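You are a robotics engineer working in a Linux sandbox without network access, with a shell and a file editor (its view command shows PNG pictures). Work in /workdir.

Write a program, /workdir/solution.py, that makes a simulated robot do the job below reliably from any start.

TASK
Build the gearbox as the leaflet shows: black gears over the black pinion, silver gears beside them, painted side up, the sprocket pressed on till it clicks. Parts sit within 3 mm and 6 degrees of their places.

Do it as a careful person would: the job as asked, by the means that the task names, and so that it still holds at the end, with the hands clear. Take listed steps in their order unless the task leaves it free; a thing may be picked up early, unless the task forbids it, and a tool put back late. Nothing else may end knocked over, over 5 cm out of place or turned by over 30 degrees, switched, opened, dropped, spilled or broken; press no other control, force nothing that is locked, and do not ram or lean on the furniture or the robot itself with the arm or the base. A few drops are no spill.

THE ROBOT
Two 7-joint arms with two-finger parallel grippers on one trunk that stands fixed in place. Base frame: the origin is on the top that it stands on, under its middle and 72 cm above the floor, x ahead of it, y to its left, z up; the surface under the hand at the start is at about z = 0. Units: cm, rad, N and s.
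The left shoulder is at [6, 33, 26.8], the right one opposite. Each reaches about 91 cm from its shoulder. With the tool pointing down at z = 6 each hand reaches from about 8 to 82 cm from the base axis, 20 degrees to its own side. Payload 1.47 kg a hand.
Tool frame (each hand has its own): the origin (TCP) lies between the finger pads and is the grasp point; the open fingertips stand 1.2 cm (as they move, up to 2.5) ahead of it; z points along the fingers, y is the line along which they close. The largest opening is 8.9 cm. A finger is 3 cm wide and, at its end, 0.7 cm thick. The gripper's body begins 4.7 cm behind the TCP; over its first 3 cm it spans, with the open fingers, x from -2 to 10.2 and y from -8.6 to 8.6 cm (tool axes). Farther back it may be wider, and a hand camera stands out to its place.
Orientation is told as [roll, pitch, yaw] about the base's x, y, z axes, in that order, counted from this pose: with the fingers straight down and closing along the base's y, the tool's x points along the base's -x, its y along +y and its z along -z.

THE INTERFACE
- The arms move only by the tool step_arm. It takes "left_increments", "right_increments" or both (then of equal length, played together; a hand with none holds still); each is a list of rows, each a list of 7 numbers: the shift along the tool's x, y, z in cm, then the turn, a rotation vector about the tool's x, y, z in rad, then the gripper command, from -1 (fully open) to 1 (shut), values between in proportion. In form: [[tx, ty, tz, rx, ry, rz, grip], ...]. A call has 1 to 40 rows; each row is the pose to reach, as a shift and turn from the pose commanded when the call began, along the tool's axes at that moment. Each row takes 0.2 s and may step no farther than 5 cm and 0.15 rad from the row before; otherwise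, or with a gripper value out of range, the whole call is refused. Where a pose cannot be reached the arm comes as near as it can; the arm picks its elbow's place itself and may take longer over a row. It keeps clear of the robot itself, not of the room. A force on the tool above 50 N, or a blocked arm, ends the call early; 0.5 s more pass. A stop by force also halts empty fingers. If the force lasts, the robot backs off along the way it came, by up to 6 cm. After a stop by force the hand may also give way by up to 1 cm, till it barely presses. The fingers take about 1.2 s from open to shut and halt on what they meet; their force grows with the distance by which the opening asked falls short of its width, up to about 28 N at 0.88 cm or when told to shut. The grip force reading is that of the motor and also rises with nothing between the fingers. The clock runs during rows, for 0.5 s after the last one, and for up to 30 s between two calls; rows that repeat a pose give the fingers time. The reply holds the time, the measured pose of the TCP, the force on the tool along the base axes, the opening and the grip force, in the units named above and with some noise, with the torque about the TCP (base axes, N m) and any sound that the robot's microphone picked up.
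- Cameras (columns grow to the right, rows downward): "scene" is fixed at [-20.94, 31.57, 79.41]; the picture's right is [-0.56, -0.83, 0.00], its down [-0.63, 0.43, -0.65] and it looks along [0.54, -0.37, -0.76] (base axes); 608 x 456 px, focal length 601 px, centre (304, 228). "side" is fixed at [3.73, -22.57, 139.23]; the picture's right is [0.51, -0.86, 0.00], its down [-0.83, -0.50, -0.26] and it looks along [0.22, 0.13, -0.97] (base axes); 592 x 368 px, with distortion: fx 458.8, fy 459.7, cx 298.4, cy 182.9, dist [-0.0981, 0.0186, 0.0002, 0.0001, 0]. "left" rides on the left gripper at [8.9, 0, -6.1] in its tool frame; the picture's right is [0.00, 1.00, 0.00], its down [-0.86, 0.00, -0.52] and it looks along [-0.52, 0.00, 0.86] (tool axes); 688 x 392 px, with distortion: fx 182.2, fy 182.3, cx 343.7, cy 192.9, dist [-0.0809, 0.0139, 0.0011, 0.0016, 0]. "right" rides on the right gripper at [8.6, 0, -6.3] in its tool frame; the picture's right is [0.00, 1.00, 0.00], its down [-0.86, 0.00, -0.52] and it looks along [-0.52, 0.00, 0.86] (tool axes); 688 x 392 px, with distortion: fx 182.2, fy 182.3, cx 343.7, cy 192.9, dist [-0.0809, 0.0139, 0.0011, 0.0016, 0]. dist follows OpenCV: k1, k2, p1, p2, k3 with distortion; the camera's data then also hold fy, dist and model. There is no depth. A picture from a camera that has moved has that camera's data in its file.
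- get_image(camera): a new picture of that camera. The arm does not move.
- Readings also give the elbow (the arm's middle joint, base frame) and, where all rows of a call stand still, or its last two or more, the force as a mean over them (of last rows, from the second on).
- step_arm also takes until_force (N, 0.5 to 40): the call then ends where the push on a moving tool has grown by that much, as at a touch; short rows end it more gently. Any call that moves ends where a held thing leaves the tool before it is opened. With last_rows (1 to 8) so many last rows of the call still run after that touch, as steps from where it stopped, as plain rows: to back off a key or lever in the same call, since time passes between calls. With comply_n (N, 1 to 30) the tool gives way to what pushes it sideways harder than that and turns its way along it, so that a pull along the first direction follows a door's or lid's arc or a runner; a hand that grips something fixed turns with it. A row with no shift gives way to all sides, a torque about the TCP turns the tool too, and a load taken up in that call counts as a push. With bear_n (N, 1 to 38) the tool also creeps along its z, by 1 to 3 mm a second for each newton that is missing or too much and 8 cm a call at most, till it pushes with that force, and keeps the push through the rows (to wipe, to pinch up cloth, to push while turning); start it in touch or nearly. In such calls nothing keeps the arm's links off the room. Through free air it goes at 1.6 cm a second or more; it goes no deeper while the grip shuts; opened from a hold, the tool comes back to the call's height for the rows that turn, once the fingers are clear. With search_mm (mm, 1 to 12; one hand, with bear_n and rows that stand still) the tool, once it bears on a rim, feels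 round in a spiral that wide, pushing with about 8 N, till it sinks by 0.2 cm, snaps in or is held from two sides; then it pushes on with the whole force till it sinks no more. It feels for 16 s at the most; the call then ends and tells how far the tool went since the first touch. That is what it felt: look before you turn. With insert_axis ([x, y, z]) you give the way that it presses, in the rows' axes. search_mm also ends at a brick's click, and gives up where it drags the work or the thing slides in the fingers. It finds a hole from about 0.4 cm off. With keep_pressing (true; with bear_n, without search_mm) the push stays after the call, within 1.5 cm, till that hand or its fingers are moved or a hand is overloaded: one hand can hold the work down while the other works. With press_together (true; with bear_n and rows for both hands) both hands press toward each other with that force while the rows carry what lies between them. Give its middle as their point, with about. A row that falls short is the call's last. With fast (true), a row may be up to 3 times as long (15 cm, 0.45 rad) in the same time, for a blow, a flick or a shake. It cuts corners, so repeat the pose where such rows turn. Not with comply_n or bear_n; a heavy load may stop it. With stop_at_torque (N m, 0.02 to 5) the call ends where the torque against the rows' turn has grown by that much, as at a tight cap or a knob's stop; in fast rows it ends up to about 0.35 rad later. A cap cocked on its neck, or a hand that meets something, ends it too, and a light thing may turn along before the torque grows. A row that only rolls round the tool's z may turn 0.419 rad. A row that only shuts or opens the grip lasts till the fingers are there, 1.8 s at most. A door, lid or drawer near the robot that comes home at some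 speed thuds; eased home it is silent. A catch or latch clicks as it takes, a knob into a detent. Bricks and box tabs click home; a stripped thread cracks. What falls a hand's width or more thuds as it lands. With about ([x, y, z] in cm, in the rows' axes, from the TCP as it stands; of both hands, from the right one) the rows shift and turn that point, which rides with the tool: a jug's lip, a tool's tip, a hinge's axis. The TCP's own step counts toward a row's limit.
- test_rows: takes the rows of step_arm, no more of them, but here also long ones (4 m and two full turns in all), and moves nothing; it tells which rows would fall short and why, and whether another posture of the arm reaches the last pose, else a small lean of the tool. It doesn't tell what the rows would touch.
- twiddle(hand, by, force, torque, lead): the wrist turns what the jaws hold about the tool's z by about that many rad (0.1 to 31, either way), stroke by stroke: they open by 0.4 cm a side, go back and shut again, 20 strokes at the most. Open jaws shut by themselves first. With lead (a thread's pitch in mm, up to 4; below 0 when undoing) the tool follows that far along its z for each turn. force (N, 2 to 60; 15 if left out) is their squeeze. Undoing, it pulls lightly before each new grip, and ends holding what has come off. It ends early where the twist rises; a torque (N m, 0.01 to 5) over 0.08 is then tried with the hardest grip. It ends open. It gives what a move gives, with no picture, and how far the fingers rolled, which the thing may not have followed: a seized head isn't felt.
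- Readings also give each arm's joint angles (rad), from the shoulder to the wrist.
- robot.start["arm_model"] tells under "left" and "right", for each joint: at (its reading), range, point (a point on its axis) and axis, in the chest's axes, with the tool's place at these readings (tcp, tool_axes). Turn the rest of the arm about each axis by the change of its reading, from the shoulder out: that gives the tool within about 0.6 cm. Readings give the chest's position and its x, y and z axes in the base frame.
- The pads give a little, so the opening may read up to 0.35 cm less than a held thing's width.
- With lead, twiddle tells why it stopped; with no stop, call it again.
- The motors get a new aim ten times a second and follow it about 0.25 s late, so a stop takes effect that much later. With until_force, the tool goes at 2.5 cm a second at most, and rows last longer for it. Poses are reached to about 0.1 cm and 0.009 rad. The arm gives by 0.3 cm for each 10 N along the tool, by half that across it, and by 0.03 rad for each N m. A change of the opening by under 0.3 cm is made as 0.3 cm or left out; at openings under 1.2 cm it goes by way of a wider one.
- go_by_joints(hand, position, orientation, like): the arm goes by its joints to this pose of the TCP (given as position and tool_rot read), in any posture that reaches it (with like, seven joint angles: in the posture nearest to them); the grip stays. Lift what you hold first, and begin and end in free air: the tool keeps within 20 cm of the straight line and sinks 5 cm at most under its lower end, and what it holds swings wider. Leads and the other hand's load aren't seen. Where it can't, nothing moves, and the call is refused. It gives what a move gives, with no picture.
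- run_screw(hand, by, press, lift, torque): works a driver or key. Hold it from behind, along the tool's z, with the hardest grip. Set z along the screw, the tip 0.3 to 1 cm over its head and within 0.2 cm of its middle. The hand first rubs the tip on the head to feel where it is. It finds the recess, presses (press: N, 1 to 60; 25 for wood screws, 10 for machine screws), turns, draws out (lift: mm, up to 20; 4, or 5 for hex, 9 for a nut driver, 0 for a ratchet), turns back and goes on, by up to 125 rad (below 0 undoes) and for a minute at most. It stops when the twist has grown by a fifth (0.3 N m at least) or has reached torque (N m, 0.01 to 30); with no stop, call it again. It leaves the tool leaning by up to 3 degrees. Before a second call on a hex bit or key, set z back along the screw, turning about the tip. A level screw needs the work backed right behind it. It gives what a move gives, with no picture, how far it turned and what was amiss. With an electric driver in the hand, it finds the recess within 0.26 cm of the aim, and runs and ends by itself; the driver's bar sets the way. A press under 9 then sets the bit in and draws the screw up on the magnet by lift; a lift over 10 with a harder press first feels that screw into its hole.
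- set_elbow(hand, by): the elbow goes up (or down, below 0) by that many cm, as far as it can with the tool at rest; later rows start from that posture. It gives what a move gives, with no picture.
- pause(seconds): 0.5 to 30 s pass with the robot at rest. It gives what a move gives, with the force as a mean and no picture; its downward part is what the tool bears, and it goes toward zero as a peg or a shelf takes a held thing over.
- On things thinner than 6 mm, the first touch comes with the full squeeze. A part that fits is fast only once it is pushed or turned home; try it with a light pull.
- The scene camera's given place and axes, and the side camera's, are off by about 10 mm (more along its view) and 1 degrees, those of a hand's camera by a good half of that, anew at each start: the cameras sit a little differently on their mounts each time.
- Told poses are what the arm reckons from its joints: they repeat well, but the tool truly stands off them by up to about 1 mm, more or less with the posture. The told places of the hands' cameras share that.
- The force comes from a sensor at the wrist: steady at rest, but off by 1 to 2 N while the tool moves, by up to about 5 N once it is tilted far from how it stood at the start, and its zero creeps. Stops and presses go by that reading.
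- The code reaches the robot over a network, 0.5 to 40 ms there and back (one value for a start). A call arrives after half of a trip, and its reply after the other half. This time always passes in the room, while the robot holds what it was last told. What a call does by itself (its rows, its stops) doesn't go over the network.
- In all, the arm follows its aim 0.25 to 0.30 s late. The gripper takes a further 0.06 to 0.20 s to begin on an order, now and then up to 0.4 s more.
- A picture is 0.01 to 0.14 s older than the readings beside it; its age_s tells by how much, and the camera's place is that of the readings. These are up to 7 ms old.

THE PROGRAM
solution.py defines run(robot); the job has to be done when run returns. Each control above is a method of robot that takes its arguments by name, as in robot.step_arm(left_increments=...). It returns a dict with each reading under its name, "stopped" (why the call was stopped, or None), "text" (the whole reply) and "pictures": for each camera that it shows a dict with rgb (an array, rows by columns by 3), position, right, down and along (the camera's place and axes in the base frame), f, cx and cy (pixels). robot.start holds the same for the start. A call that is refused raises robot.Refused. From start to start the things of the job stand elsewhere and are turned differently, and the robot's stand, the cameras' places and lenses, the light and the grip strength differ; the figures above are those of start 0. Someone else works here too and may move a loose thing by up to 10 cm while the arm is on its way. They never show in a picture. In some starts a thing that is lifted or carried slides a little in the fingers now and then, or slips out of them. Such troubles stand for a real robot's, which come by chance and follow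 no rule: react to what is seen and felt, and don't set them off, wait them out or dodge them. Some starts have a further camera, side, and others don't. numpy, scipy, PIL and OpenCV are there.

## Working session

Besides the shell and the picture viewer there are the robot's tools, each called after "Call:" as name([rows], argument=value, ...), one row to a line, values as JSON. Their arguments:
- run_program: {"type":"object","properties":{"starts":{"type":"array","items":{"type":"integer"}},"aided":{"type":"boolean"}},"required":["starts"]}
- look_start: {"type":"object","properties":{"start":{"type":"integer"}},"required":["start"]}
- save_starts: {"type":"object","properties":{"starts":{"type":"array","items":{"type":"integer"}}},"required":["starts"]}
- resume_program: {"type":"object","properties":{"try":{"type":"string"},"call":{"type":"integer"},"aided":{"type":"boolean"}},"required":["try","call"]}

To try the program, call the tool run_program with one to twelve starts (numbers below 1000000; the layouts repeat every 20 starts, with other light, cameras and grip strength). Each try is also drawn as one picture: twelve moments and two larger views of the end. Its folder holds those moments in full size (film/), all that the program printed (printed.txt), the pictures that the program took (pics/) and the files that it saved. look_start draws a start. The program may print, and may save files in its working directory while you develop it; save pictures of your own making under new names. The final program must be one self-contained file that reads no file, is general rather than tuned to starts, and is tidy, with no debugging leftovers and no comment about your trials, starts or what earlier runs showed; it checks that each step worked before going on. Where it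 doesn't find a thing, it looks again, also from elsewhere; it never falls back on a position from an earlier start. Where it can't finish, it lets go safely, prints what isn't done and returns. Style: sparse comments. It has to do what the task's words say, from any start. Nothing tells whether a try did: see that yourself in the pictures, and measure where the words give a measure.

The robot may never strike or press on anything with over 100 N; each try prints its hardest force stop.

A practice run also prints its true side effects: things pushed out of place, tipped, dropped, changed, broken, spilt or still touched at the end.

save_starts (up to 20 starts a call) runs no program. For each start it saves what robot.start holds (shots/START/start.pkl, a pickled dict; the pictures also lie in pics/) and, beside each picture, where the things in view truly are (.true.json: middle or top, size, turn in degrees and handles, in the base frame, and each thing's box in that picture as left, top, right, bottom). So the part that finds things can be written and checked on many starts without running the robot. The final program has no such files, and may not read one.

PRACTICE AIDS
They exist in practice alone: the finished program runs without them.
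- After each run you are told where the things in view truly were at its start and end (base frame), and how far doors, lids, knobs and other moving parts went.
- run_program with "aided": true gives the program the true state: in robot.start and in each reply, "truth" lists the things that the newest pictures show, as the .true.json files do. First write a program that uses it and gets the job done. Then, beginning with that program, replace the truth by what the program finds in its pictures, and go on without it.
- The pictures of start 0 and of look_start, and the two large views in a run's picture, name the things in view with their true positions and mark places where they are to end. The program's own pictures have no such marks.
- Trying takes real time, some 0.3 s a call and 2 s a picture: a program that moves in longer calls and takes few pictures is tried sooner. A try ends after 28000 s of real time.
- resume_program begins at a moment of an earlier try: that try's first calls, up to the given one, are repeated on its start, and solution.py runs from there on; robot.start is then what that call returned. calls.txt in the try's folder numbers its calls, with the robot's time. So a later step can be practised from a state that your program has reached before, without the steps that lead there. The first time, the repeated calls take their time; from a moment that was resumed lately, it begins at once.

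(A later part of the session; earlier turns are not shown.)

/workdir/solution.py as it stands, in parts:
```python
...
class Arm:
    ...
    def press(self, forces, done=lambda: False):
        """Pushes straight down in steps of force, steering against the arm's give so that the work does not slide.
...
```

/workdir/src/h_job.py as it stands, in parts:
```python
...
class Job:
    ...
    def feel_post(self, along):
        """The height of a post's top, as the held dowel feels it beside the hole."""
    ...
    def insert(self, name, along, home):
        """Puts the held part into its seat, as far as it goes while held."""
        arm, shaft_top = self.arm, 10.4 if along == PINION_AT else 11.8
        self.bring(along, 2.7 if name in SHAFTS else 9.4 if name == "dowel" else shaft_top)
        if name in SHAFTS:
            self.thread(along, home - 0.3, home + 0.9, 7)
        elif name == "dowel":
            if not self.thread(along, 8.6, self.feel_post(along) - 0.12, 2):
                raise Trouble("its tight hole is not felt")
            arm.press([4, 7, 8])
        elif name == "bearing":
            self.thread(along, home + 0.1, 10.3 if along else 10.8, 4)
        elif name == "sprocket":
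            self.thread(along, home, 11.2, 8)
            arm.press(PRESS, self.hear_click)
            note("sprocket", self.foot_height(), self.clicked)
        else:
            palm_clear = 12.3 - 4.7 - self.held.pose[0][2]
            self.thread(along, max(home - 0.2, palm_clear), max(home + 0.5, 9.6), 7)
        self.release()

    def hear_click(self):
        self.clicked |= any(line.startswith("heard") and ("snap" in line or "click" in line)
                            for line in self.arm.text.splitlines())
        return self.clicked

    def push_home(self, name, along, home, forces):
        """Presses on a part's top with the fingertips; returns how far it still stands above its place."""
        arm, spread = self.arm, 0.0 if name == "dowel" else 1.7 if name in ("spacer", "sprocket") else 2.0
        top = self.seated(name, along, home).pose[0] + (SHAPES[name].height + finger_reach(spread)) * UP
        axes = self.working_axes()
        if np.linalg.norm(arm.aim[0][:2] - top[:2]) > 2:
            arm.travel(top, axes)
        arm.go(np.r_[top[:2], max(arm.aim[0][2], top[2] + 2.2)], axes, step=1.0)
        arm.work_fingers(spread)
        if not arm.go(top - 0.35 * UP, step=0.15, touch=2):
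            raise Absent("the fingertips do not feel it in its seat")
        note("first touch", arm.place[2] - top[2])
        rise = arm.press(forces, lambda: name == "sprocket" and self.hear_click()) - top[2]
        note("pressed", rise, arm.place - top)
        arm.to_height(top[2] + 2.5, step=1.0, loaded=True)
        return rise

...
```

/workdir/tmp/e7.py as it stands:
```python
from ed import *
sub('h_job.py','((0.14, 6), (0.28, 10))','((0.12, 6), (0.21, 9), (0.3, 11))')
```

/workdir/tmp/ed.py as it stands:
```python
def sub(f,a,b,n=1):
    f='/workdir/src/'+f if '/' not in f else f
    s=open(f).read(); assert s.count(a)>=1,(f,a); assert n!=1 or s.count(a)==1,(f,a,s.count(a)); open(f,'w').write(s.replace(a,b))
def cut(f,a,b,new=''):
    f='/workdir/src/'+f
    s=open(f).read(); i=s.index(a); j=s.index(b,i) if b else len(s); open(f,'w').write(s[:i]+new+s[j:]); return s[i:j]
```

```bash
cd /workdir && cat src/a_head.py src/f_arm.py src/g_grasp.py; cat final.py
```

```text
"""Builds the gearbox: survey with both hand cameras, then fetch, measure, seat and check each part."""
from contextlib import suppress

import cv2
import numpy as np
from scipy import ndimage
from scipy.optimize import least_squares
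from scipy.spatial.transform import Rotation

HANDS = ("left", "right")
UP = np.array([0.0, 0.0, 1.0])
TOOL_DOWN = np.diag([-1.0, 1.0, -1.0])


class Trouble(Exception):
    """A step did not work."""


def turn(vector):
    return Rotation.from_rotvec(vector).as_matrix()


def turn_vector(matrix):
    return Rotation.from_matrix(matrix).as_rotvec()


def unit(v):
    return v / np.maximum(np.linalg.norm(v, axis=-1, keepdims=True), 1e-9)


def wrap(angle):
    return (angle + np.pi) % (2 * np.pi) - np.pi


def heading(angle):
    return np.stack([np.cos(angle), np.sin(angle), 0 * angle], -1)


def finger_reach(opening):
    """How far the fingertips stand ahead of the TCP."""
    return np.sqrt(5.5 ** 2 - (opening / 2 - 0.9) ** 2) - 3.0



# ---------------------------------------------------------------- the arms

TRAVEL_Z = 18.0


class Stuck(Trouble):
    """The arm does not get where it is to go."""


def tool_axes(yaw, lean=(0.0, 0.0, 0.0)):
    return turn(yaw * UP) @ TOOL_DOWN @ turn(lean)


def yaw_and_lean(axes):
    pivot = np.cross(-UP, axes[:, 2])
    level = turn(-unit(pivot) * np.arctan2(np.linalg.norm(pivot), -axes[2, 2])) @ axes
    return np.arctan2(-level[1, 0], -level[0, 0]), turn_vector(level.T @ axes)


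class Arm:
    """One arm with its gripper and camera."""

    def __init__(self, robot, hand):
        self.robot, self.hand = robot, hand
        self.side = 1 if hand == "left" else -1
        self.base = np.array([6.0, 33.0 * self.side, 0.0])
        self.read(robot.start)
        self.resync()
        self.mount = Mount(robot.start["pictures"][hand], self.place, self.axes, self.base)
        self.gain, self.grip, self.least_opening, self.held_offsets = None, -1.0, None, []

    def read(self, reply):
        self.place = np.array(reply[f"{self.hand}_position"], float)
        self.axes = Rotation.from_euler("xyz", reply[f"{self.hand}_tool_rot"]).as_matrix() @ TOOL_DOWN
        self.force = np.array(reply[f"{self.hand}_contact_force"], float)
        self.opening = reply[f"{self.hand}_opening"]
        self.joints = reply[f"{self.hand}_joint angles"]
        self.elbow_height = reply[f"{self.hand}_elbow"][2]
        self.text = reply["text"]

    def resync(self):
        self.aim, self.doubt = (self.place, self.axes), 1.0

    def look(self):
        view = View(self.robot.get_image(camera=self.hand)["pictures"][self.hand], self.mount, self.opening)
        view.gain = self.gain
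        return view

    def polar(self, place, axes):
        """Distance and bearing from the arm's base, height, twist of the wrist (0 to 2 pi) and lean."""
        x, y, z = place - self.base
        yaw, lean = yaw_and_lean(axes)
        bearing = np.arctan2(y, x)
        return np.r_[np.hypot(x, y), bearing, z, self.side * (yaw - bearing) % (2 * np.pi), lean]

    def route(self, place, axes, step):
        """Poses from the aim to a goal, round the arm's base and by the way that the wrist can turn."""
        start, goal = self.polar(*self.aim), self.polar(place, axes)
        start[3] = np.pi + self.joints[6] + wrap(start[3] - np.pi - self.joints[6])
        change = goal - start
        length = np.linalg.norm(change[:3] * [1, max(start[0], goal[0]), 1])
        angle = abs(change[1] + self.side * change[3]) + np.linalg.norm(change[4:])
        count = int(max(length / step, angle / 0.14)) + 1
        return [(self.base + q[0] * heading(q[1]) + q[2] * UP, tool_axes(q[1] + self.side * q[3], q[4:]))
                for q in start + change * np.arange(1, count + 1)[:, None] / count]

    def rows(self, poses):
        origin, frame = self.aim
        return {f"{self.hand}_increments": [[*map(float, (place - origin) @ frame),
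                                             *map(float, turn_vector(frame.T @ axes)), self.grip]
                                            for place, axes in poses]}

    def go(self, place, axes=None, step=4.0, hold=1, touch=None, loaded=False):
        """Moves the tool; with touch (N), tells whether a touch ended the move."""
        place, axes = np.array(place, float), self.aim[1] if axes is None else axes
        poses = self.route(place, axes, step)
        while poses:
            part, poses = poses[:34], poses[34:]
            try:
                reply = self.robot.step_arm(**self.rows(part + part[-1:] * (0 if poses else hold)),
                                            **({"until_force": touch} if touch else {}))
            except self.robot.Refused as refusal:
                raise Stuck(f"a move was refused: {refusal}") from refusal
            self.read(reply)
            distance, self.aim = np.linalg.norm(part[-1][0] - self.aim[0]), part[-1]
            stopped, short = reply["stopped"] or "", "out of reach" in self.text
            if stopped or short:
                self.resync()
            elif not (poses or loaded or touch):
                self.blend(distance)
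            if self.least_opening and (self.opening < self.least_opening or "left the tool" in stopped):
                self.least_opening = None
                raise Trouble("it slipped out of the fingers")
            if "left the tool" in stopped:
                poses = self.route(place, axes, step)
            elif short or stopped and not touch:
                raise Stuck(f"the {self.hand} arm was stopped: {stopped or 'out of reach'}")
            elif stopped:
                return True
        return False

    def blend(self, distance):
        """Draws the reckoned aim toward the measured pose, the more the farther the tool went."""
        self.doubt += 0.3 + (distance / 10) ** 2
        share = self.doubt / (self.doubt + 1)
        self.doubt *= 1 - share
        place, axes = self.aim
        self.aim = place + share * (self.place - place), turn(share * turn_vector(self.axes @ axes.T)) @ axes

    def to_height(self, z, **options):
        return self.go(np.r_[self.aim[0][:2], z], **options)

    def travel(self, place, axes, height=TRAVEL_Z):
        """Rises clear of the work and moves to above a place, keeping the elbow up."""
        if self.aim[0][2] < height - 0.3:
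            self.to_height(height)
        self.go(np.r_[place[:2], height], axes)
        if abs(np.sin(self.joints[2])) > 0.6 or self.elbow_height < 38:
            with suppress(self.robot.Refused):
                self.read(self.robot.set_elbow(hand=self.hand, by=30))
        if self.elbow_height < 32:
            raise Stuck(f"the {self.hand} elbow hangs too low")

    def can_reach(self, place, axes):
        """Asks the robot whether it can travel to above a pose and go down to it."""
        heights = np.linspace(TRAVEL_Z, place[2], 7)[1:]
        poses = self.route(np.r_[place[:2], TRAVEL_Z], axes, 4.0)[::-2][::-1]
        poses += [(np.r_[place[:2], z], axes) for z in heights]
        try:
            return "every row is in reach" in self.robot.test_rows(**self.rows(poses))["text"]
        except self.robot.Refused:
            return False

    def wrist(self, places, axes):
        """For poses (n x 3, n x 3 x 3): the rear end of the hand and the joint beside it."""
        along = axes[:, :, 2]
        rear = places - 24.7 * along
        out = unit((rear - self.base) * [1, 1, 0])
        return rear, rear - 7.6 * unit(out - along * (out * along).sum(1, keepdims=True))

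    def strain(self, places, axes):
        """For poses: little where the arm is at ease, more near its limits, infinite beyond."""
        rear, joint = self.wrist(places, axes)
        reach = np.linalg.norm(joint - self.base - 26.8 * UP, axis=1)
        yaw, ends = np.arctan2(-axes[:, 1, 0], -axes[:, 0, 0]), (rear - self.base, places - self.base)
        twists = [self.side * (yaw - np.arctan2(v[:, 1], v[:, 0])) % (2 * np.pi) for v in ends]
        nearest = 18.5, 9.5 + 6.5 * np.minimum(abs(twists[1] - np.pi), 0.7)
        room = np.min([(reach - 14.8) / 4, (63.0 - reach) / 4] + [(2.7 - abs(t - np.pi)) / 0.5 for t in twists]
                      + [(np.hypot(v[:, 0], v[:, 1]) - least) / 4 for v, least in zip(ends, nearest)], 0)
        rear_gap, tip_gap = (np.linalg.norm((p + self.base * [-1, 1, 0])[:, :2], axis=1) for p in (rear, places))
        crowding = np.maximum(21 - rear_gap, np.clip(21 - tip_gap, 0, 6.5))
        cost = 2 * np.maximum(1 - room, 0) + 0.02 * reach + 0.3 * abs(twists[0] - 2.4) + 0.6 * crowding ** 2
        return np.where(room > 0, cost, np.inf)

    def set_opening(self, opening):
        """Takes effect with the next move."""
        self.grip, self.least_opening = float(np.clip(1 - opening / 4.44, -1, 1)), None

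    def work_fingers(self, opening):
        self.set_opening(opening)
        self.go(self.aim[0], hold=4, loaded=True)

    def rise_to(self, place, axes):
        self.to_height(max(28.0, self.aim[0][2]))
        self.go(place, axes)

    def park(self):
        pose = np.array([33.0, 55.0 * self.side, 35.0]), tool_axes(self.side * 2.6)
        if np.linalg.norm(self.place - pose[0]) > 2:
            try:
                self.rise_to(*pose)
            except Stuck:
                self.reset()
                self.rise_to(*pose)

    def reset(self):
        """Brings the arm back to a plain posture, at a reach where its upper arm stands upright and hardly swings."""
        bearing = -self.side * np.clip(-self.side * self.polar(*self.aim)[1], 0.2, 0.7)
        place, yaw = self.base + 48 * heading(bearing) + 32 * UP, float(wrap(bearing + 2.4 * self.side))
        with suppress(Trouble):
            self.rise_to(place, tool_axes(yaw))
        with suppress(self.robot.Refused):
            self.read(self.robot.go_by_joints(hand=self.hand, position=place.tolist(), orientation=[0.0, 0.0, yaw],
                                              like=[float(-self.side * bearing), 0, 0, 1.7, 0, 1.4, 2.4 - np.pi]))
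            self.resync()

    def press(self, forces, done=lambda: False):
        """Pushes straight down in steps of force, steering against the arm's give so that the work does not slide.

        Returns the height that the tool got down to.
        """
        spot, aim = self.place[:2], self.aim[0].copy()
        out, zero = unit(spot - self.base[:2]), self.force.copy()
        for wanted in forces:
            felt = self.force - zero
            lack = min(wanted - felt[2], 11)
            aim[:2] += 0.4 * (spot - self.place[:2]) + 0.02 * felt[:2] - 0.016 * out * lack
            aim[2] -= lack / 21
            self.go(aim, step=0.15, hold=2, loaded=True)
            note("press", wanted, self.force - zero, self.place[2] - aim[2], self.place[2], self.opening)
            if done():
                break
        depth = self.place[2]
        self.go(np.r_[spot, depth], step=0.4, loaded=True)
        return depth


# ---------------------------------------------------------------- room for the hand

# Width across the grip, the stretch of the part's axis that has this width, and where the fingertips belong.
GRIPS = {f"{paint} {body} gear": (width, 0.0, 1.05, 0.17) for (paint, body), width in GEAR_WIDTHS.items()}
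GRIPS.update({"spacer": (2.2, 0.0, 0.7, 0.14), "bearing": (3.2, 0.0, 0.9, 0.35), "sprocket": (2.6, 0.63, 1.1, 0.76),
              "dowel": (0.8, 0.45, 1.75, 1.3), "bridge": (4.3, 0.0, 0.9, -0.3), "shift drum": (3.2, 1.7, 7.8, 5.8),
              "pinion shaft": (1.4, 3.3, 9.4, 7.1), "plain shaft": (1.4, 2.0, 9.4, 7.4)})
SPROCKET_TEETH = (5.5, 0.1, 0.6, 0.3)
SPARE = 1.2
FINGER_HALF = 1.5
# Leans of the tool about its closing line; above 0 the camera goes up.
PICK_LEANS = np.radians([-40, -32, -26, -23, -18, -10, 0, 10, 18, 26, 35, 45, 52, 58])
LEAST_LEAN, MOST_LEAN = np.radians([-46, 58])


def box(middle, axes, half, top):
    corners = lattice([-half[0], half[0]], [-half[1], half[1]], [0]) @ axes.T + middle
    return np.c_[corners[:, :2], np.full(4, top)]


def fixtures(things):
    """The rack, the dowel block and the sticks, placed by what they hold."""
    blocks, case = [], next(thing for thing in things if thing.name == "case")
    for names, half, top in ((SHAFTS, 2.3, 3.5), (("dowel",), 1.6, BLOCK_TOP)):
        held = [box(t.pose[0], case.pose[1], (half, half), top) for t in things if t.name in names and t.tilt < 0.1]
        if held:
            blocks.append(np.concatenate(held))
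    for place, axes in (thing.pose for thing in things if thing.name == "bridge"):
        blocks += [box(place + along * axes[:, 0], axes, (0.6, 3.0), place[2]) for along in (5.4, -5.7)]
    return blocks


def blocks_of(thing):
    place, axes = thing.pose
    solids = [np.r_[low, high] for low, high, _, _ in thing.shape.solids]
    if thing.name == "case":
        lugs = sorted(LUGS, key=lambda lug: np.arctan2(lug[1], lug[0]))
        corners = [ring(0.4, 2.6, 0.945 * x, 0.905 * y) for x, y in lugs]
        solids = solids[2:] + [np.r_[corners[i - 1], corner] for i, corner in enumerate(corners)]
        solids += [np.concatenate(corners) * [1, 1, 0] + 0.8 * UP] + [ring(1.0, 9.4, along) for along in POSTS_AT]
        solids += [box(np.array([along, 0, 0]), np.eye(3), (0.5, 2.8), 5.5) for along in POSTS_AT]
    return [place + points @ axes.T for points in solids]


def hand_points(opening):
    """Points on the underside of the hand, in the tool's axes: (fingertips, the rest)."""
    reach, half = finger_reach(opening), opening / 2
    tips = [(x, side * (half + y), reach - back) for side in (-1, 1) for x in span(FINGER_HALF, 0.5)
            for y, back in ((0, 0), (0.35, 0), (0.7, 0), (1.1, 1.2))]
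    rest = [(x * width, side * (half + y), z) for side in (-1, 1) for x in span(1, 0.5) for width, y, z in (
        (1.5, 1.6, reach - 2.2), (1.8, 2.1, reach - 3.2), (1.9, 2.7, reach - 4.2), (2.0, 3.5, -3.2), (2.0, 4.2, -4.7))]
    body = [lattice(span(2, 1), span(5, 1), [-4.7]), lattice(np.arange(3.2, 10.3), span(3, 1), [-4.7]),
            lattice(span(2.8, 1.4), span(5.2, 1.3), [-7.7]), lattice([-6.8, -5.4, -4], span(1.5, 1.5), [-10.5, -15]),
            *(ring(5.2, z)[::2] for z in (-11, -16, -20))]
    return np.array(tips), np.concatenate([np.array(rest)] + body)


class Room:
    """The heights of what stands on the table, grown sideways by a few margins."""
    LOW, SIZE, PER_CM = np.array([-15.0, -80.0]), (480, 800), 5
    MARGINS = (0.0, 0.4, 0.8, 1.6, 3.0)

    def __init__(self, board, blocks):
        self.board = board
        bases = [ring(radius, top, 6, y) for y in (-33, 33) for radius, top in ((6.5, 2.5), (5.2, 30))]
        blocks = blocks + bases + [box(board.middle, board.axes, board.half, BOARD_TOP)]
        heights = np.zeros(self.SIZE, np.float32)
        for points in sorted(blocks, key=lambda block: block[:, 2].max()):
            corners = np.int32(((points[:, :2] - self.LOW)[:, ::-1] * self.PER_CM * 16).round())
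            cv2.fillConvexPoly(heights, cv2.convexHull(corners), float(points[:, 2].max()), cv2.LINE_8, 4)
        sizes = (2 * round(margin * self.PER_CM) + 1 for margin in self.MARGINS)
        self.heights = [cv2.dilate(heights, cv2.getStructuringElement(cv2.MORPH_ELLIPSE, (n, n))) for n in sizes]

    def gaps(self, points, margins=(0,)):
        """For each margin, the least height of the points (n x m x 3) over what lies under them."""
        cells = np.clip(np.int32(((points[..., :2] - self.LOW) * self.PER_CM).round()), 0, np.array(self.SIZE) - 1)
        return [(points[..., 2] - self.heights[i][cells[..., 0], cells[..., 1]]).min(1) for i in margins]

    def venture(self, points):
        """The cost of reaching past the board's sides and far edge, where things stand that are not mapped."""
        beyond = self.board.outside(points) - 0.3 * points[..., 2]
        beyond = np.where(points[..., 0] > self.board.middle[0] - 8, beyond, 0).max(1).clip(0)
        return 1.5 * beyond + np.maximum(beyond - 4, 0) ** 2

    def fit_hand(self, places, axes, width):
        """Lifts poses till the fingertips clear what is under them; returns them and how tight the room is."""
        def carried(points):
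            return places[:, None] + np.einsum("nij,mj->nmi", axes, points)

        tips, rest = (np.concatenate(pair) for pair in zip(hand_points(width + SPARE), hand_points(width)))
        places = places + np.maximum(0.1 - self.gaps(carried(tips))[0], 0)[:, None] * UP
        tips, rest = carried(tips), carried(rest)
        tight = [gap < -0.05 for gap in self.gaps(tips, (1, 2, 3))]
        close = [gap < 0.4 for gap in self.gaps(rest, range(5))]
        cost = np.dot([2.0, 1.0, 0.3], tight) + np.dot([25.0, 4.0, 2.0, 0.7], close[1:])
        cost += self.venture(np.concatenate([tips, rest], 1))
        return places, np.where(close[0], np.inf, cost)

    def strain(self, arm, places, axes):
        """The arm's strain in these poses; infinite where its wrist would come down on something."""
        bowl = np.r_[ring(2, -6)[::7], ring(5, -4)[::2]]
        points = np.concatenate([middle[:, None] + bowl for middle in arm.wrist(places, axes)], 1)
        return np.where(self.gaps(points, (4,))[0] > 1, arm.strain(places, axes) + self.venture(points), np.inf)

    def free_spots(self, count):
        """Places on the board that are far from everything else."""
        grid = plan_grid(self.LOW, self.LOW + (np.array(self.SIZE) - 0.5) / self.PER_CM, self.PER_CM, BOARD_TOP)
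        low, tall = (ndimage.distance_transform_edt(free) / self.PER_CM for free in (
            abs(self.heights[0] - BOARD_TOP) < 0.1, self.heights[0] < 6))
        merit = (np.minimum(low, 7) + 0.1 * np.minimum(tall, 14))[::10, ::10].ravel()
        best = np.argsort(-merit)[:count]
        return grid[::10, ::10].reshape(-1, 3)[best], merit[best]


class Grasp:
    """A way to take a part; a square one lets it go straight to its seat."""

    def __init__(self, arm, place, axes, grip, square, cost):
        self.arm, self.place, self.axes, self.grip, self.square, self.cost = arm, place, axes, grip, square, cost

    def resembles(self, other):
        return (self.arm is other.arm and np.linalg.norm(self.place - other.place) < 2
                and np.allclose(self.axes, other.axes, atol=0.05))


def yaws_for(thing):
    """The tool's yaws at which the fingers close across the part."""
    if thing.name == "bridge":
        across = thing.pose[1][:, 0]
    elif abs(np.sin(thing.tilt)) > 0.1:
        across = thing.pose[1][:, 2]
    else:
        return np.arange(24) * np.pi / 12
    return np.arctan2(across[1], across[0]) + np.array([0, np.pi])


def settling(name, rise, drop):
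    """The cost of letting a part go from this height, with its axis rising this steeply (1 when upright)."""
    tilt = np.arccos(np.clip(abs(rise) if name in TWO_SIDED else rise, -1, 1))
    if name in RACKED:
        toppling = np.maximum(tilt - (0.1 if name == "dowel" else 0.02), 0)
        return np.minimum(15 * tilt + 200 * toppling, 24 + 10 * abs(tilt - np.pi / 2)) + 15 * drop
    # A disc falls flat, stays on its rim, or falls on its face.
    return 8 * tilt + 10 * (tilt > 1.05) + 20 * (tilt > 1.68) + 6 * drop


def laying_cost(thing, places, axes, width):
    """For each way to hold a part, how well it can then be laid down upright on a bare board."""
    leans = np.linspace(LEAST_LEAN, MOST_LEAN, 53)
    ups = np.stack([np.sin(leans), 0 * leans, -np.cos(leans)])
    part = (np.einsum("nij,nmi->nmj", axes, thing.points[::3] - places[:, None]) @ ups).min(1)
    tips, rest = ((points @ ups).min(0) for points in hand_points(width))
    drop = np.maximum(part - np.minimum(tips - 0.1, rest - 0.5), 0)
    return (settling(thing.name, (thing.pose[1][:, 2] @ axes) @ ups, drop) + 3 * abs(leans)).min(1)


def plan_grasps(thing, room, arms, square):
    """The ways to take a part, either squarely or only so as to lay it down better."""
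    if square and thing.tilt > 0.06:
        return []
    grip = SPROCKET_TEETH if thing.name == "sprocket" and not square else GRIPS[thing.name]
    (width, low, high, tips), foot, axis = grip, thing.pose[0], thing.pose[1][:, 2]
    options = lattice(yaws_for(thing), [0] if square else PICK_LEANS, span(2.0, 0.25))
    _, lean, offset = options.T
    axes = np.array([tool_axes(yaw, (0, tilt, 0)) for yaw, tilt, _ in options])
    centre = foot + (tips + 0.3 if thing.name in SHAFTS else (low + high) / 2) * axis
    anchor = foot + tips * axis if square else centre + 0.7 * axes[:, :, 2]
    wanted = anchor + offset[:, None] * axes[:, :, 0] - finger_reach(width) * axes[:, :, 2]
    places, cost = room.fit_hand(wanted, axes, width)
    stretch = np.einsum("nij,nmi->nmj", axes, foot + np.linspace(low, high, 31)[:, None] * axis - places[:, None])
    bite = np.minimum(FINGER_HALF - abs(stretch[..., 0]), finger_reach(width) - stretch[..., 2]).max(1)
    cost += 5 * abs(lean) + 25 * np.maximum(0.5 - bite, 0) + 2 * np.maximum(0.8 - bite, 0)
    cost += 4 * abs(offset) if square else 12 + abs(offset) + laying_cost(thing, places, axes, width)
    cost[bite < (0.3 if square else 0.1)] = np.inf
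    return [Grasp(arm, places[i], axes[i], grip, square, total) for arm in arms
            for i, total in enumerate(cost + room.strain(arm, places, axes)) if total < 95]
import ast,glob,re
s=''.join(open(f).read() for f in sorted(glob.glob('/workdir/src/*.py')))
drop=set()
for n in ast.walk(ast.parse(s)):
    if isinstance(n,ast.Expr) and isinstance(n.value,ast.Call) and getattr(n.value.func,'id','')=='note':
        drop|=set(range(n.lineno,n.end_lineno+1))
s=''.join(l for i,l in enumerate(s.splitlines(True),1) if i not in drop)
s=re.sub(r'\n\n*(# -{60,} [a-z])',r'\n\n\n\1',s).rstrip('\n')+'\n'
open('/workdir/solution.py','w').write(s)
t=ast.parse(s)
print('lines',s.count('\n'),'long',[i for i,l in enumerate(s.split('\n'),1) if len(l)>120],'note' in s)
words=re.findall(r'[A-Za-z_]\w*',s)
defs=[n.name for n in ast.walk(t) if isinstance(n,(ast.FunctionDef,ast.ClassDef))]+[n.id for n in ast.walk(t) if isinstance(n,ast.Name) and isinstance(n.ctx,ast.Store)]+[n.attr for n in ast.walk(t) if isinstance(n,ast.Attribute) and isinstance(n.ctx,ast.Store)]
print('once',sorted({d for d in defs if words.count(d)==1}))
for f in ast.walk(t):
    if isinstance(f,ast.FunctionDef):
        st={n.id for n in ast.walk(f) if isinstance(n,ast.Name) and isinstance(n.ctx,ast.Store)}|{a.arg for a in f.args.args}
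        ld={n.id for n in ast.walk(f) if isinstance(n,ast.Name) and isinstance(n.ctx,ast.Load)}
        u=st-ld-{'_','self'}
        if u: print('unused',f.name,u)
at={n.attr for n in ast.walk(t) if isinstance(n,ast.Attribute) and isinstance(n.ctx,ast.Store)}-{n.attr for n in ast.walk(t) if isinstance(n,ast.Attribute) and isinstance(n.ctx,ast.Load)}
print('attrs never read',at)
```

```bash
cd /workdir && ls runs | tail -8 && for d in runs/038_start117 runs/038_start104; do grep -n -E "first touch|press|grasp (bearing|sprocket)|sprocket" $d/printed.txt | tail -50 | cut -c1-130; done
```

```text
035_start104
036_start104
037_start106
038_start104
038_start106
038_start111
038_start114
038_start117
```

```bash
cd /workdir && ls runs/038_start117; cat hooks.py | head -40
```

```text
calls.txt
film
film.png
notes.txt
pics
printed.txt
solution.py
views.pkl


# ======== development hooks (not part of the final program)
import pickle as _pk, traceback as _tb, time as _tm, inspect as _insp
_D = {'t': 0, 'log': [], 'lines': [], 'job': None, 'calls': 0}
def _fmt(a):
    if isinstance(a, (float, np.floating)): return f"{a:.2f}"
    if isinstance(a, np.ndarray): return '[' + ' '.join(f"{x:.2f}" for x in a.ravel()) + ']'
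    return str(a)
def note(*a):
    _D['lines'].append(f"{_D['t']:.0f} v{len(_D['log'])-1} " + ' '.join(_fmt(x) for x in a))
_print = print
def print(*a):
    note('!!', *a); _print(f"{_D['t']:.0f}", *a)
class _Robot:
    def __init__(s, r): s._r = r; s.start = r.start; s.Refused = r.Refused
    def __getattr__(s, n):
        f = getattr(s._r, n)
        def g(**k):
            if _D['t'] > 2200: raise RuntimeError('cap')
            t0 = _tm.time(); s0 = _D['t']; r = f(**k); _D['calls'] += 1
            key = n + ('_touch' if 'until_force' in k else ''); a = _D.setdefault('time', {}).setdefault(key, [0, 0, 0]); a[0] += 1; a[1] += _tm.time() - t0; a[2] += r.get('time_s', s0) - s0
            _D['t'] = r.get('time_s', _D['t']); _D['truth'] = r.get('truth')
            if n == 'step_arm':
                ex = [l[:220] for l in r['text'].split('\n') if l.strip() and not l.startswith(('left', 'right', 'chest', 'time', 'stops so')) and 'force on the tool changed' not in l and l != 'stopped: None']
                if ex: note('text', ex, 'opening', r['left_opening'], r['right_opening'])
                for h in HANDS:
                    if h + '_increments' in k and (r[h + '_elbow'][2] < 33 or abs(r[h + '_joint angles'][2]) > 2.1): note('odd posture', h, r[h + '_elbow'], r[h + '_joint angles'])
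            if n == 'go_by_joints': note('RESET', k['hand'], r[k['hand'] + '_joint angles'])
            if n == 'test_rows' and 'every row is in reach' not in r['text']: note('test', r['text'][:6], r['text'].partition('(')[2][:90].replace('\n', ' '))
            return r
        return g
_look = Arm.look
def _look2(self):
    v = _look(self); j = _D['job']
    _D['log'].append(dict(view=v, hand=self.hand, by=_insp.stack()[1].function, t=_D['t'], truth=_D.get('truth'), step=len(j.built),
        held=j.held and (j.held.name, j.held.pose), case=j.case and j.case.pose, loose=[(t.name, t.pose, t.score) for t in j.loose], seen=dict(j.last_seen)))
    return v
Arm.look = _look2
_init = Job.__init__
```

```bash
cd /workdir && for d in runs/038_start117 runs/038_start104 runs/038_start111; do echo $d; grep -E "first touch|press|grasp (bearing|sprocket)|sprocket|!!" $d/notes.txt | tail -36 | cut -c1-110; done
```

```text
runs/038_start117
763 v85 first touch 0.47
765 v85 press 8 [-1.60 -2.00 6.90] 0.37 15.08 2.05
767 v85 press 16 [-1.60 -1.50 13.50] 0.79 15.07 2.08
769 v85 press 24 [0.40 -1.00 16.90] 1.03 14.81 2.05
771 v85 press 30 [-1.10 0.00 23.70] 1.54 14.79 2.08
773 v85 press 35 [-1.60 -1.30 30.80] 1.88 14.61 1.65
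776 v85 press 39 [-3.70 -2.50 36.80] 2.18 14.52 2.16
777 v85 press 41 [-3.90 -2.60 40.10] 2.41 14.55 1.92
778 v85 press 41 [-4.20 0.50 38.80] 2.46 14.55 1.92
782 v85 pressed -0.07 [0.01 0.07 0.01]
786 v86 grasp bearing [39.28 -12.80 1.95] 0.00 right 2.51 [39.28 -12.80 4.31] [38.94 0.55 4.31 3.69 0.00 0.00 
822 v89 first touch 0.76
824 v89 press 8 [-0.90 -1.40 7.20] 0.37 15.33 1.97
825 v89 press 16 [0.30 -1.70 11.40] 0.70 15.24 1.97
827 v89 press 24 [0.80 0.00 14.10] 0.99 15.01 2.00
829 v89 press 30 [1.30 0.70 17.20] 1.13 14.62 2.00
831 v89 press 35 [-0.80 -1.80 27.10] 1.62 14.59 2.05
832 v89 press 39 [-2.30 -2.30 36.00] 2.15 14.59 2.08
835 v89 press 41 [-3.60 -2.10 38.50] 2.38 14.59 1.76
835 v89 !! bearing: the right arm was stopped: stopped in row 1 (right hand): the force on the tool passed its
850 v89 first touch 0.04
851 v89 press 8 [-1.40 -1.30 7.70] 0.38 14.62 2.05
853 v89 press 16 [-1.60 -0.70 14.20] 0.77 14.61 2.05
855 v89 press 24 [-3.90 -2.10 21.70] 1.24 14.62 1.73
857 v89 press 30 [-4.10 -1.60 28.30] 1.64 14.62 1.73
858 v89 press 35 [-4.20 -1.20 34.80] 1.96 14.62 1.73
860 v89 press 39 [-3.90 -1.30 38.30] 2.16 14.62 1.73
861 v89 press 41 [-2.80 -3.30 40.10] 2.29 14.62 1.73
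862 v89 press 41 [-3.60 -0.10 38.90] 2.33 14.62 1.73
865 v89 pressed 0.04 [-0.01 -0.00 0.04]
869 v90 grasp sprocket [33.60 -37.18 2.05] 0.00 right 7.18 [33.60 -37.18 4.75] [27.92 -0.15 4.75 1.94 0.00 0.0
896 v93 press 8 [0.40 -0.90 6.50] 0.52 15.51 2.57
898 v93 press 16 [0.20 -1.00 12.70] 0.95 15.49 2.57
900 v93 press 24 [-0.10 0.40 17.30] 1.27 15.29 2.57
901 v93 sprocket 10.52 True
907 v94 inspect sprocket 0.10 0.33
runs/038_start104
755 v88 press 24 [-1.10 -0.50 14.50] 0.99 14.95 0.00
757 v88 press 30 [-1.90 -0.70 21.40] 1.35 14.79 0.00
758 v88 press 35 [-2.40 0.00 27.80] 1.76 14.67 0.00
760 v88 press 39 [-2.50 0.20 33.00] 2.11 14.50 0.00
762 v88 press 41 [-4.10 2.90 39.20] 2.49 14.50 0.00
763 v88 press 41 [-2.70 1.30 39.80] 2.58 14.50 0.00
765 v88 pressed -0.07 [0.12 0.12 -0.03]
840 v97 grasp bearing [27.82 -26.80 1.95] 0.00 left 1.66 [27.82 -26.80 4.31] [63.65 -1.22 4.31 2.53 0.00 0.00 
874 v100 first touch 0.48
875 v100 press 8 [-1.10 0.80 7.30] 0.37 15.05 1.96
877 v100 press 16 [-1.80 0.80 12.10] 0.73 14.99 2.01
879 v100 press 24 [-0.10 -0.80 13.70] 0.87 14.61 1.96
880 v100 press 30 [-2.30 1.10 24.90] 1.37 14.59 2.04
882 v100 press 35 [-4.80 1.90 33.10] 1.80 14.54 2.40
884 v100 press 39 [-4.40 1.60 37.90] 2.15 14.61 1.77
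885 v100 press 41 [-5.80 1.10 41.50] 2.30 14.61 1.80
886 v100 press 41 [-4.60 0.90 40.90] 2.28 14.61 1.80
890 v100 pressed 0.03 [-0.02 -0.02 0.05]
898 v101 grasp bearing [20.32 -30.76 1.31] 43.38 right 24.36 [19.97 -30.76 3.44] [14.15 0.16 3.44 3.30 -0.00 -
941 v106 grasp bearing [33.07 -20.08 1.95] 0.00 right 0.99 [33.07 -20.08 4.31] [30.00 0.45 4.31 2.28 0.00 0.00
977 v109 first touch 0.79
978 v109 press 8 [0.20 -0.80 6.20] 0.36 15.34 1.96
980 v109 press 16 [-0.10 -1.20 13.10] 0.83 15.34 2.01
982 v109 press 24 [-1.90 -1.00 21.80] 1.33 15.32 2.04
983 v109 press 30 [-1.30 -1.00 25.70] 1.52 15.12 2.07
985 v109 press 35 [0.20 0.30 25.90] 1.64 14.80 2.04
987 v109 press 39 [-0.90 -0.20 30.70] 1.94 14.58 2.07
989 v109 press 41 [-4.70 -0.30 40.40] 2.41 14.56 1.80
990 v109 press 41 [-4.60 -0.50 40.40] 2.44 14.56 1.80
993 v109 pressed -0.01 [-0.01 -0.01 0.04]
996 v110 grasp sprocket [35.52 -31.27 2.05] 0.00 right 5.49 [35.52 -31.27 4.75] [29.57 0.06 4.75 2.15 0.00 0.0
1033 v113 press 8 [-1.30 0.40 6.90] 0.54 15.44 2.60
1035 v113 press 16 [-1.80 -1.10 13.90] 0.95 15.42 2.60
1036 v113 press 24 [-1.10 -1.40 19.00] 1.27 15.26 2.57
1038 v113 sprocket 10.58 True
1043 v114 inspect sprocket -0.00 0.34
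runs/038_start111
698 v82 press 24 [-0.60 0.60 17.10] 1.00 14.91 0.00
700 v82 press 30 [1.00 -0.90 21.00] 1.31 14.70 0.00
702 v82 press 35 [-0.40 1.00 26.60] 1.60 14.46 0.00
704 v82 press 39 [-1.60 -2.80 37.00] 2.11 14.45 0.00
705 v82 press 41 [-1.40 -1.50 39.90] 2.30 14.45 0.00
706 v82 press 41 [1.10 -0.90 38.90] 2.35 14.45 0.00
708 v82 pressed -0.05 [-0.04 -0.06 -0.00]
775 v91 grasp bearing [44.20 -7.61 1.95] 0.00 right 1.64 [44.20 -7.61 4.31] [45.86 0.59 4.31 2.16 0.00 0.00 0.
809 v94 first touch 0.48
810 v94 press 8 [-0.30 -0.60 6.50] 0.37 15.07 2.04
812 v94 press 16 [-0.70 -1.00 12.50] 0.79 15.04 2.08
814 v94 press 24 [-0.90 1.00 16.80] 1.09 14.81 2.08
816 v94 press 30 [-1.90 0.40 21.30] 1.40 14.60 1.60
818 v94 press 35 [-5.30 -1.50 30.80] 1.89 14.57 1.89
820 v94 press 39 [-5.50 -1.70 35.70] 2.28 14.56 1.91
821 v94 press 41 [-5.60 -1.50 40.10] 2.49 14.52 1.95
822 v94 press 41 [-5.70 0.20 39.60] 2.53 14.52 1.95
826 v94 pressed -0.08 [0.05 0.00 0.01]
837 v95 grasp bearing [18.50 -22.32 0.45] 0.00 left 16.58 [18.75 -22.32 2.81] [56.77 -1.34 2.81 4.49 0.00 0.00
875 v98 first touch 0.87
876 v98 press 8 [-0.30 1.20 6.60] 0.37 15.33 1.95
878 v98 press 16 [-1.60 0.50 12.00] 0.78 15.29 1.95
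880 v98 press 24 [0.70 -1.60 12.70] 0.92 14.91 1.95
881 v98 press 30 [-0.30 -0.90 17.30] 1.17 14.63 1.95
883 v98 press 35 [-2.30 -0.90 26.20] 1.66 14.60 2.04
885 v98 press 39 [-2.30 2.20 36.30] 2.17 14.59 2.08
887 v98 press 41 [-6.30 1.30 40.10] 2.40 14.59 1.99
888 v98 press 41 [-5.30 2.60 41.50] 2.44 14.59 1.99
891 v98 pressed 0.12 [0.02 0.02 0.15]
901 v99 grasp sprocket [34.91 -30.77 2.05] 0.00 right 5.42 [34.91 -30.77 4.75] [28.99 0.08 4.75 2.17 0.00 0.00
926 v102 press 8 [-1.50 -0.80 7.50] 0.49 15.51 2.56
927 v102 press 16 [-0.40 -0.90 13.50] 0.87 15.49 2.56
929 v102 press 24 [-1.20 0.80 17.00] 1.20 15.32 2.56
931 v102 press 30 [-1.10 -0.90 25.30] 1.66 15.25 2.56
932 v102 sprocket 10.45 True
938 v103 inspect sprocket 0.10 0.31
```

```bash
cd /workdir && export PYTHONPATH=tmp:$PYTHONPATH && ./py - <<'E'
from ed import *
sub('h_job.py','self.feel_post(along) - 0.12','self.feel_post(along) - 0.1')
sub('h_job.py','''        rise = arm.press(forces, lambda: name == "sprocket" and self.hear_click()) - top[2]
''','''        done = self.hear_click if name == "sprocket" else lambda: arm.place[2] < top[2] + 0.05 and arm.force[2] > 34
        rise = arm.press(forces, done) - top[2]
''')
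E
./py final.py && grep -n "^\s*#\|  # " solution.py | cut -c1-150; grep -n "open(\|pickle\|truth\|imwrite\|print(" solution.py
```

```text
lines 1633 long [] False
once []
attrs never read set()
44:# ---------------------------------------------------------------- pictures
179:# ---------------------------------------------------------------- shapes of the parts
230:                    side, face = face, side  # the light comes from above
250:# Places along the case's axis, from the plain shaft's bore.
286:# ---------------------------------------------------------------- matching shapes to pictures
288:# Brightness counts for less than hue, as metal may glare or go dark.
464:# ---------------------------------------------------------------- finding things
467:# The slender parts, with the heights at which they show best from above.
611:        # An edge or a handle looks like a lying shaft, but does so all along its length.
738:                # Out of its rack, a slender part may as well be lying.
749:# ---------------------------------------------------------------- the arms
955:# ---------------------------------------------------------------- room for the hand
957:# Width across the grip, the stretch of the part's axis that has this width, and where the fingertips belong.
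965:# Leans of the tool about its closing line; above 0 the camera goes up.
1097:    # A disc falls flat, stays on its rim, or falls on its face.
1133:# ---------------------------------------------------------------- the job
1135:# In the leaflet's order: the part, its place along the case's axis, and the height of its foot in the case.
1142:# Where the right hand looks from (x, y, yaw in degrees); the left hand mirrors it.
1174:    # ------------------------------------------------------------ looking
1289:    # ------------------------------------------------------------ handling
1340:        # A lying dowel is so thin that the fingertips have to go right down to the ground.
1403:        # The bridge's tapered sides can drive it lengthwise through the fingers.
1414:            # The fingers hide most of a dowel; it sits between them as the other parts did.
1210:                print(f"survey: {trouble}")
1579:                print(f"While letting go: {trouble}")
1602:                print(f"{name}: {trouble}")
1630:        print(f"Stopped: {trouble}. Not done:", ", ".join(step[0] for step in STEPS[len(job.built):]))
```

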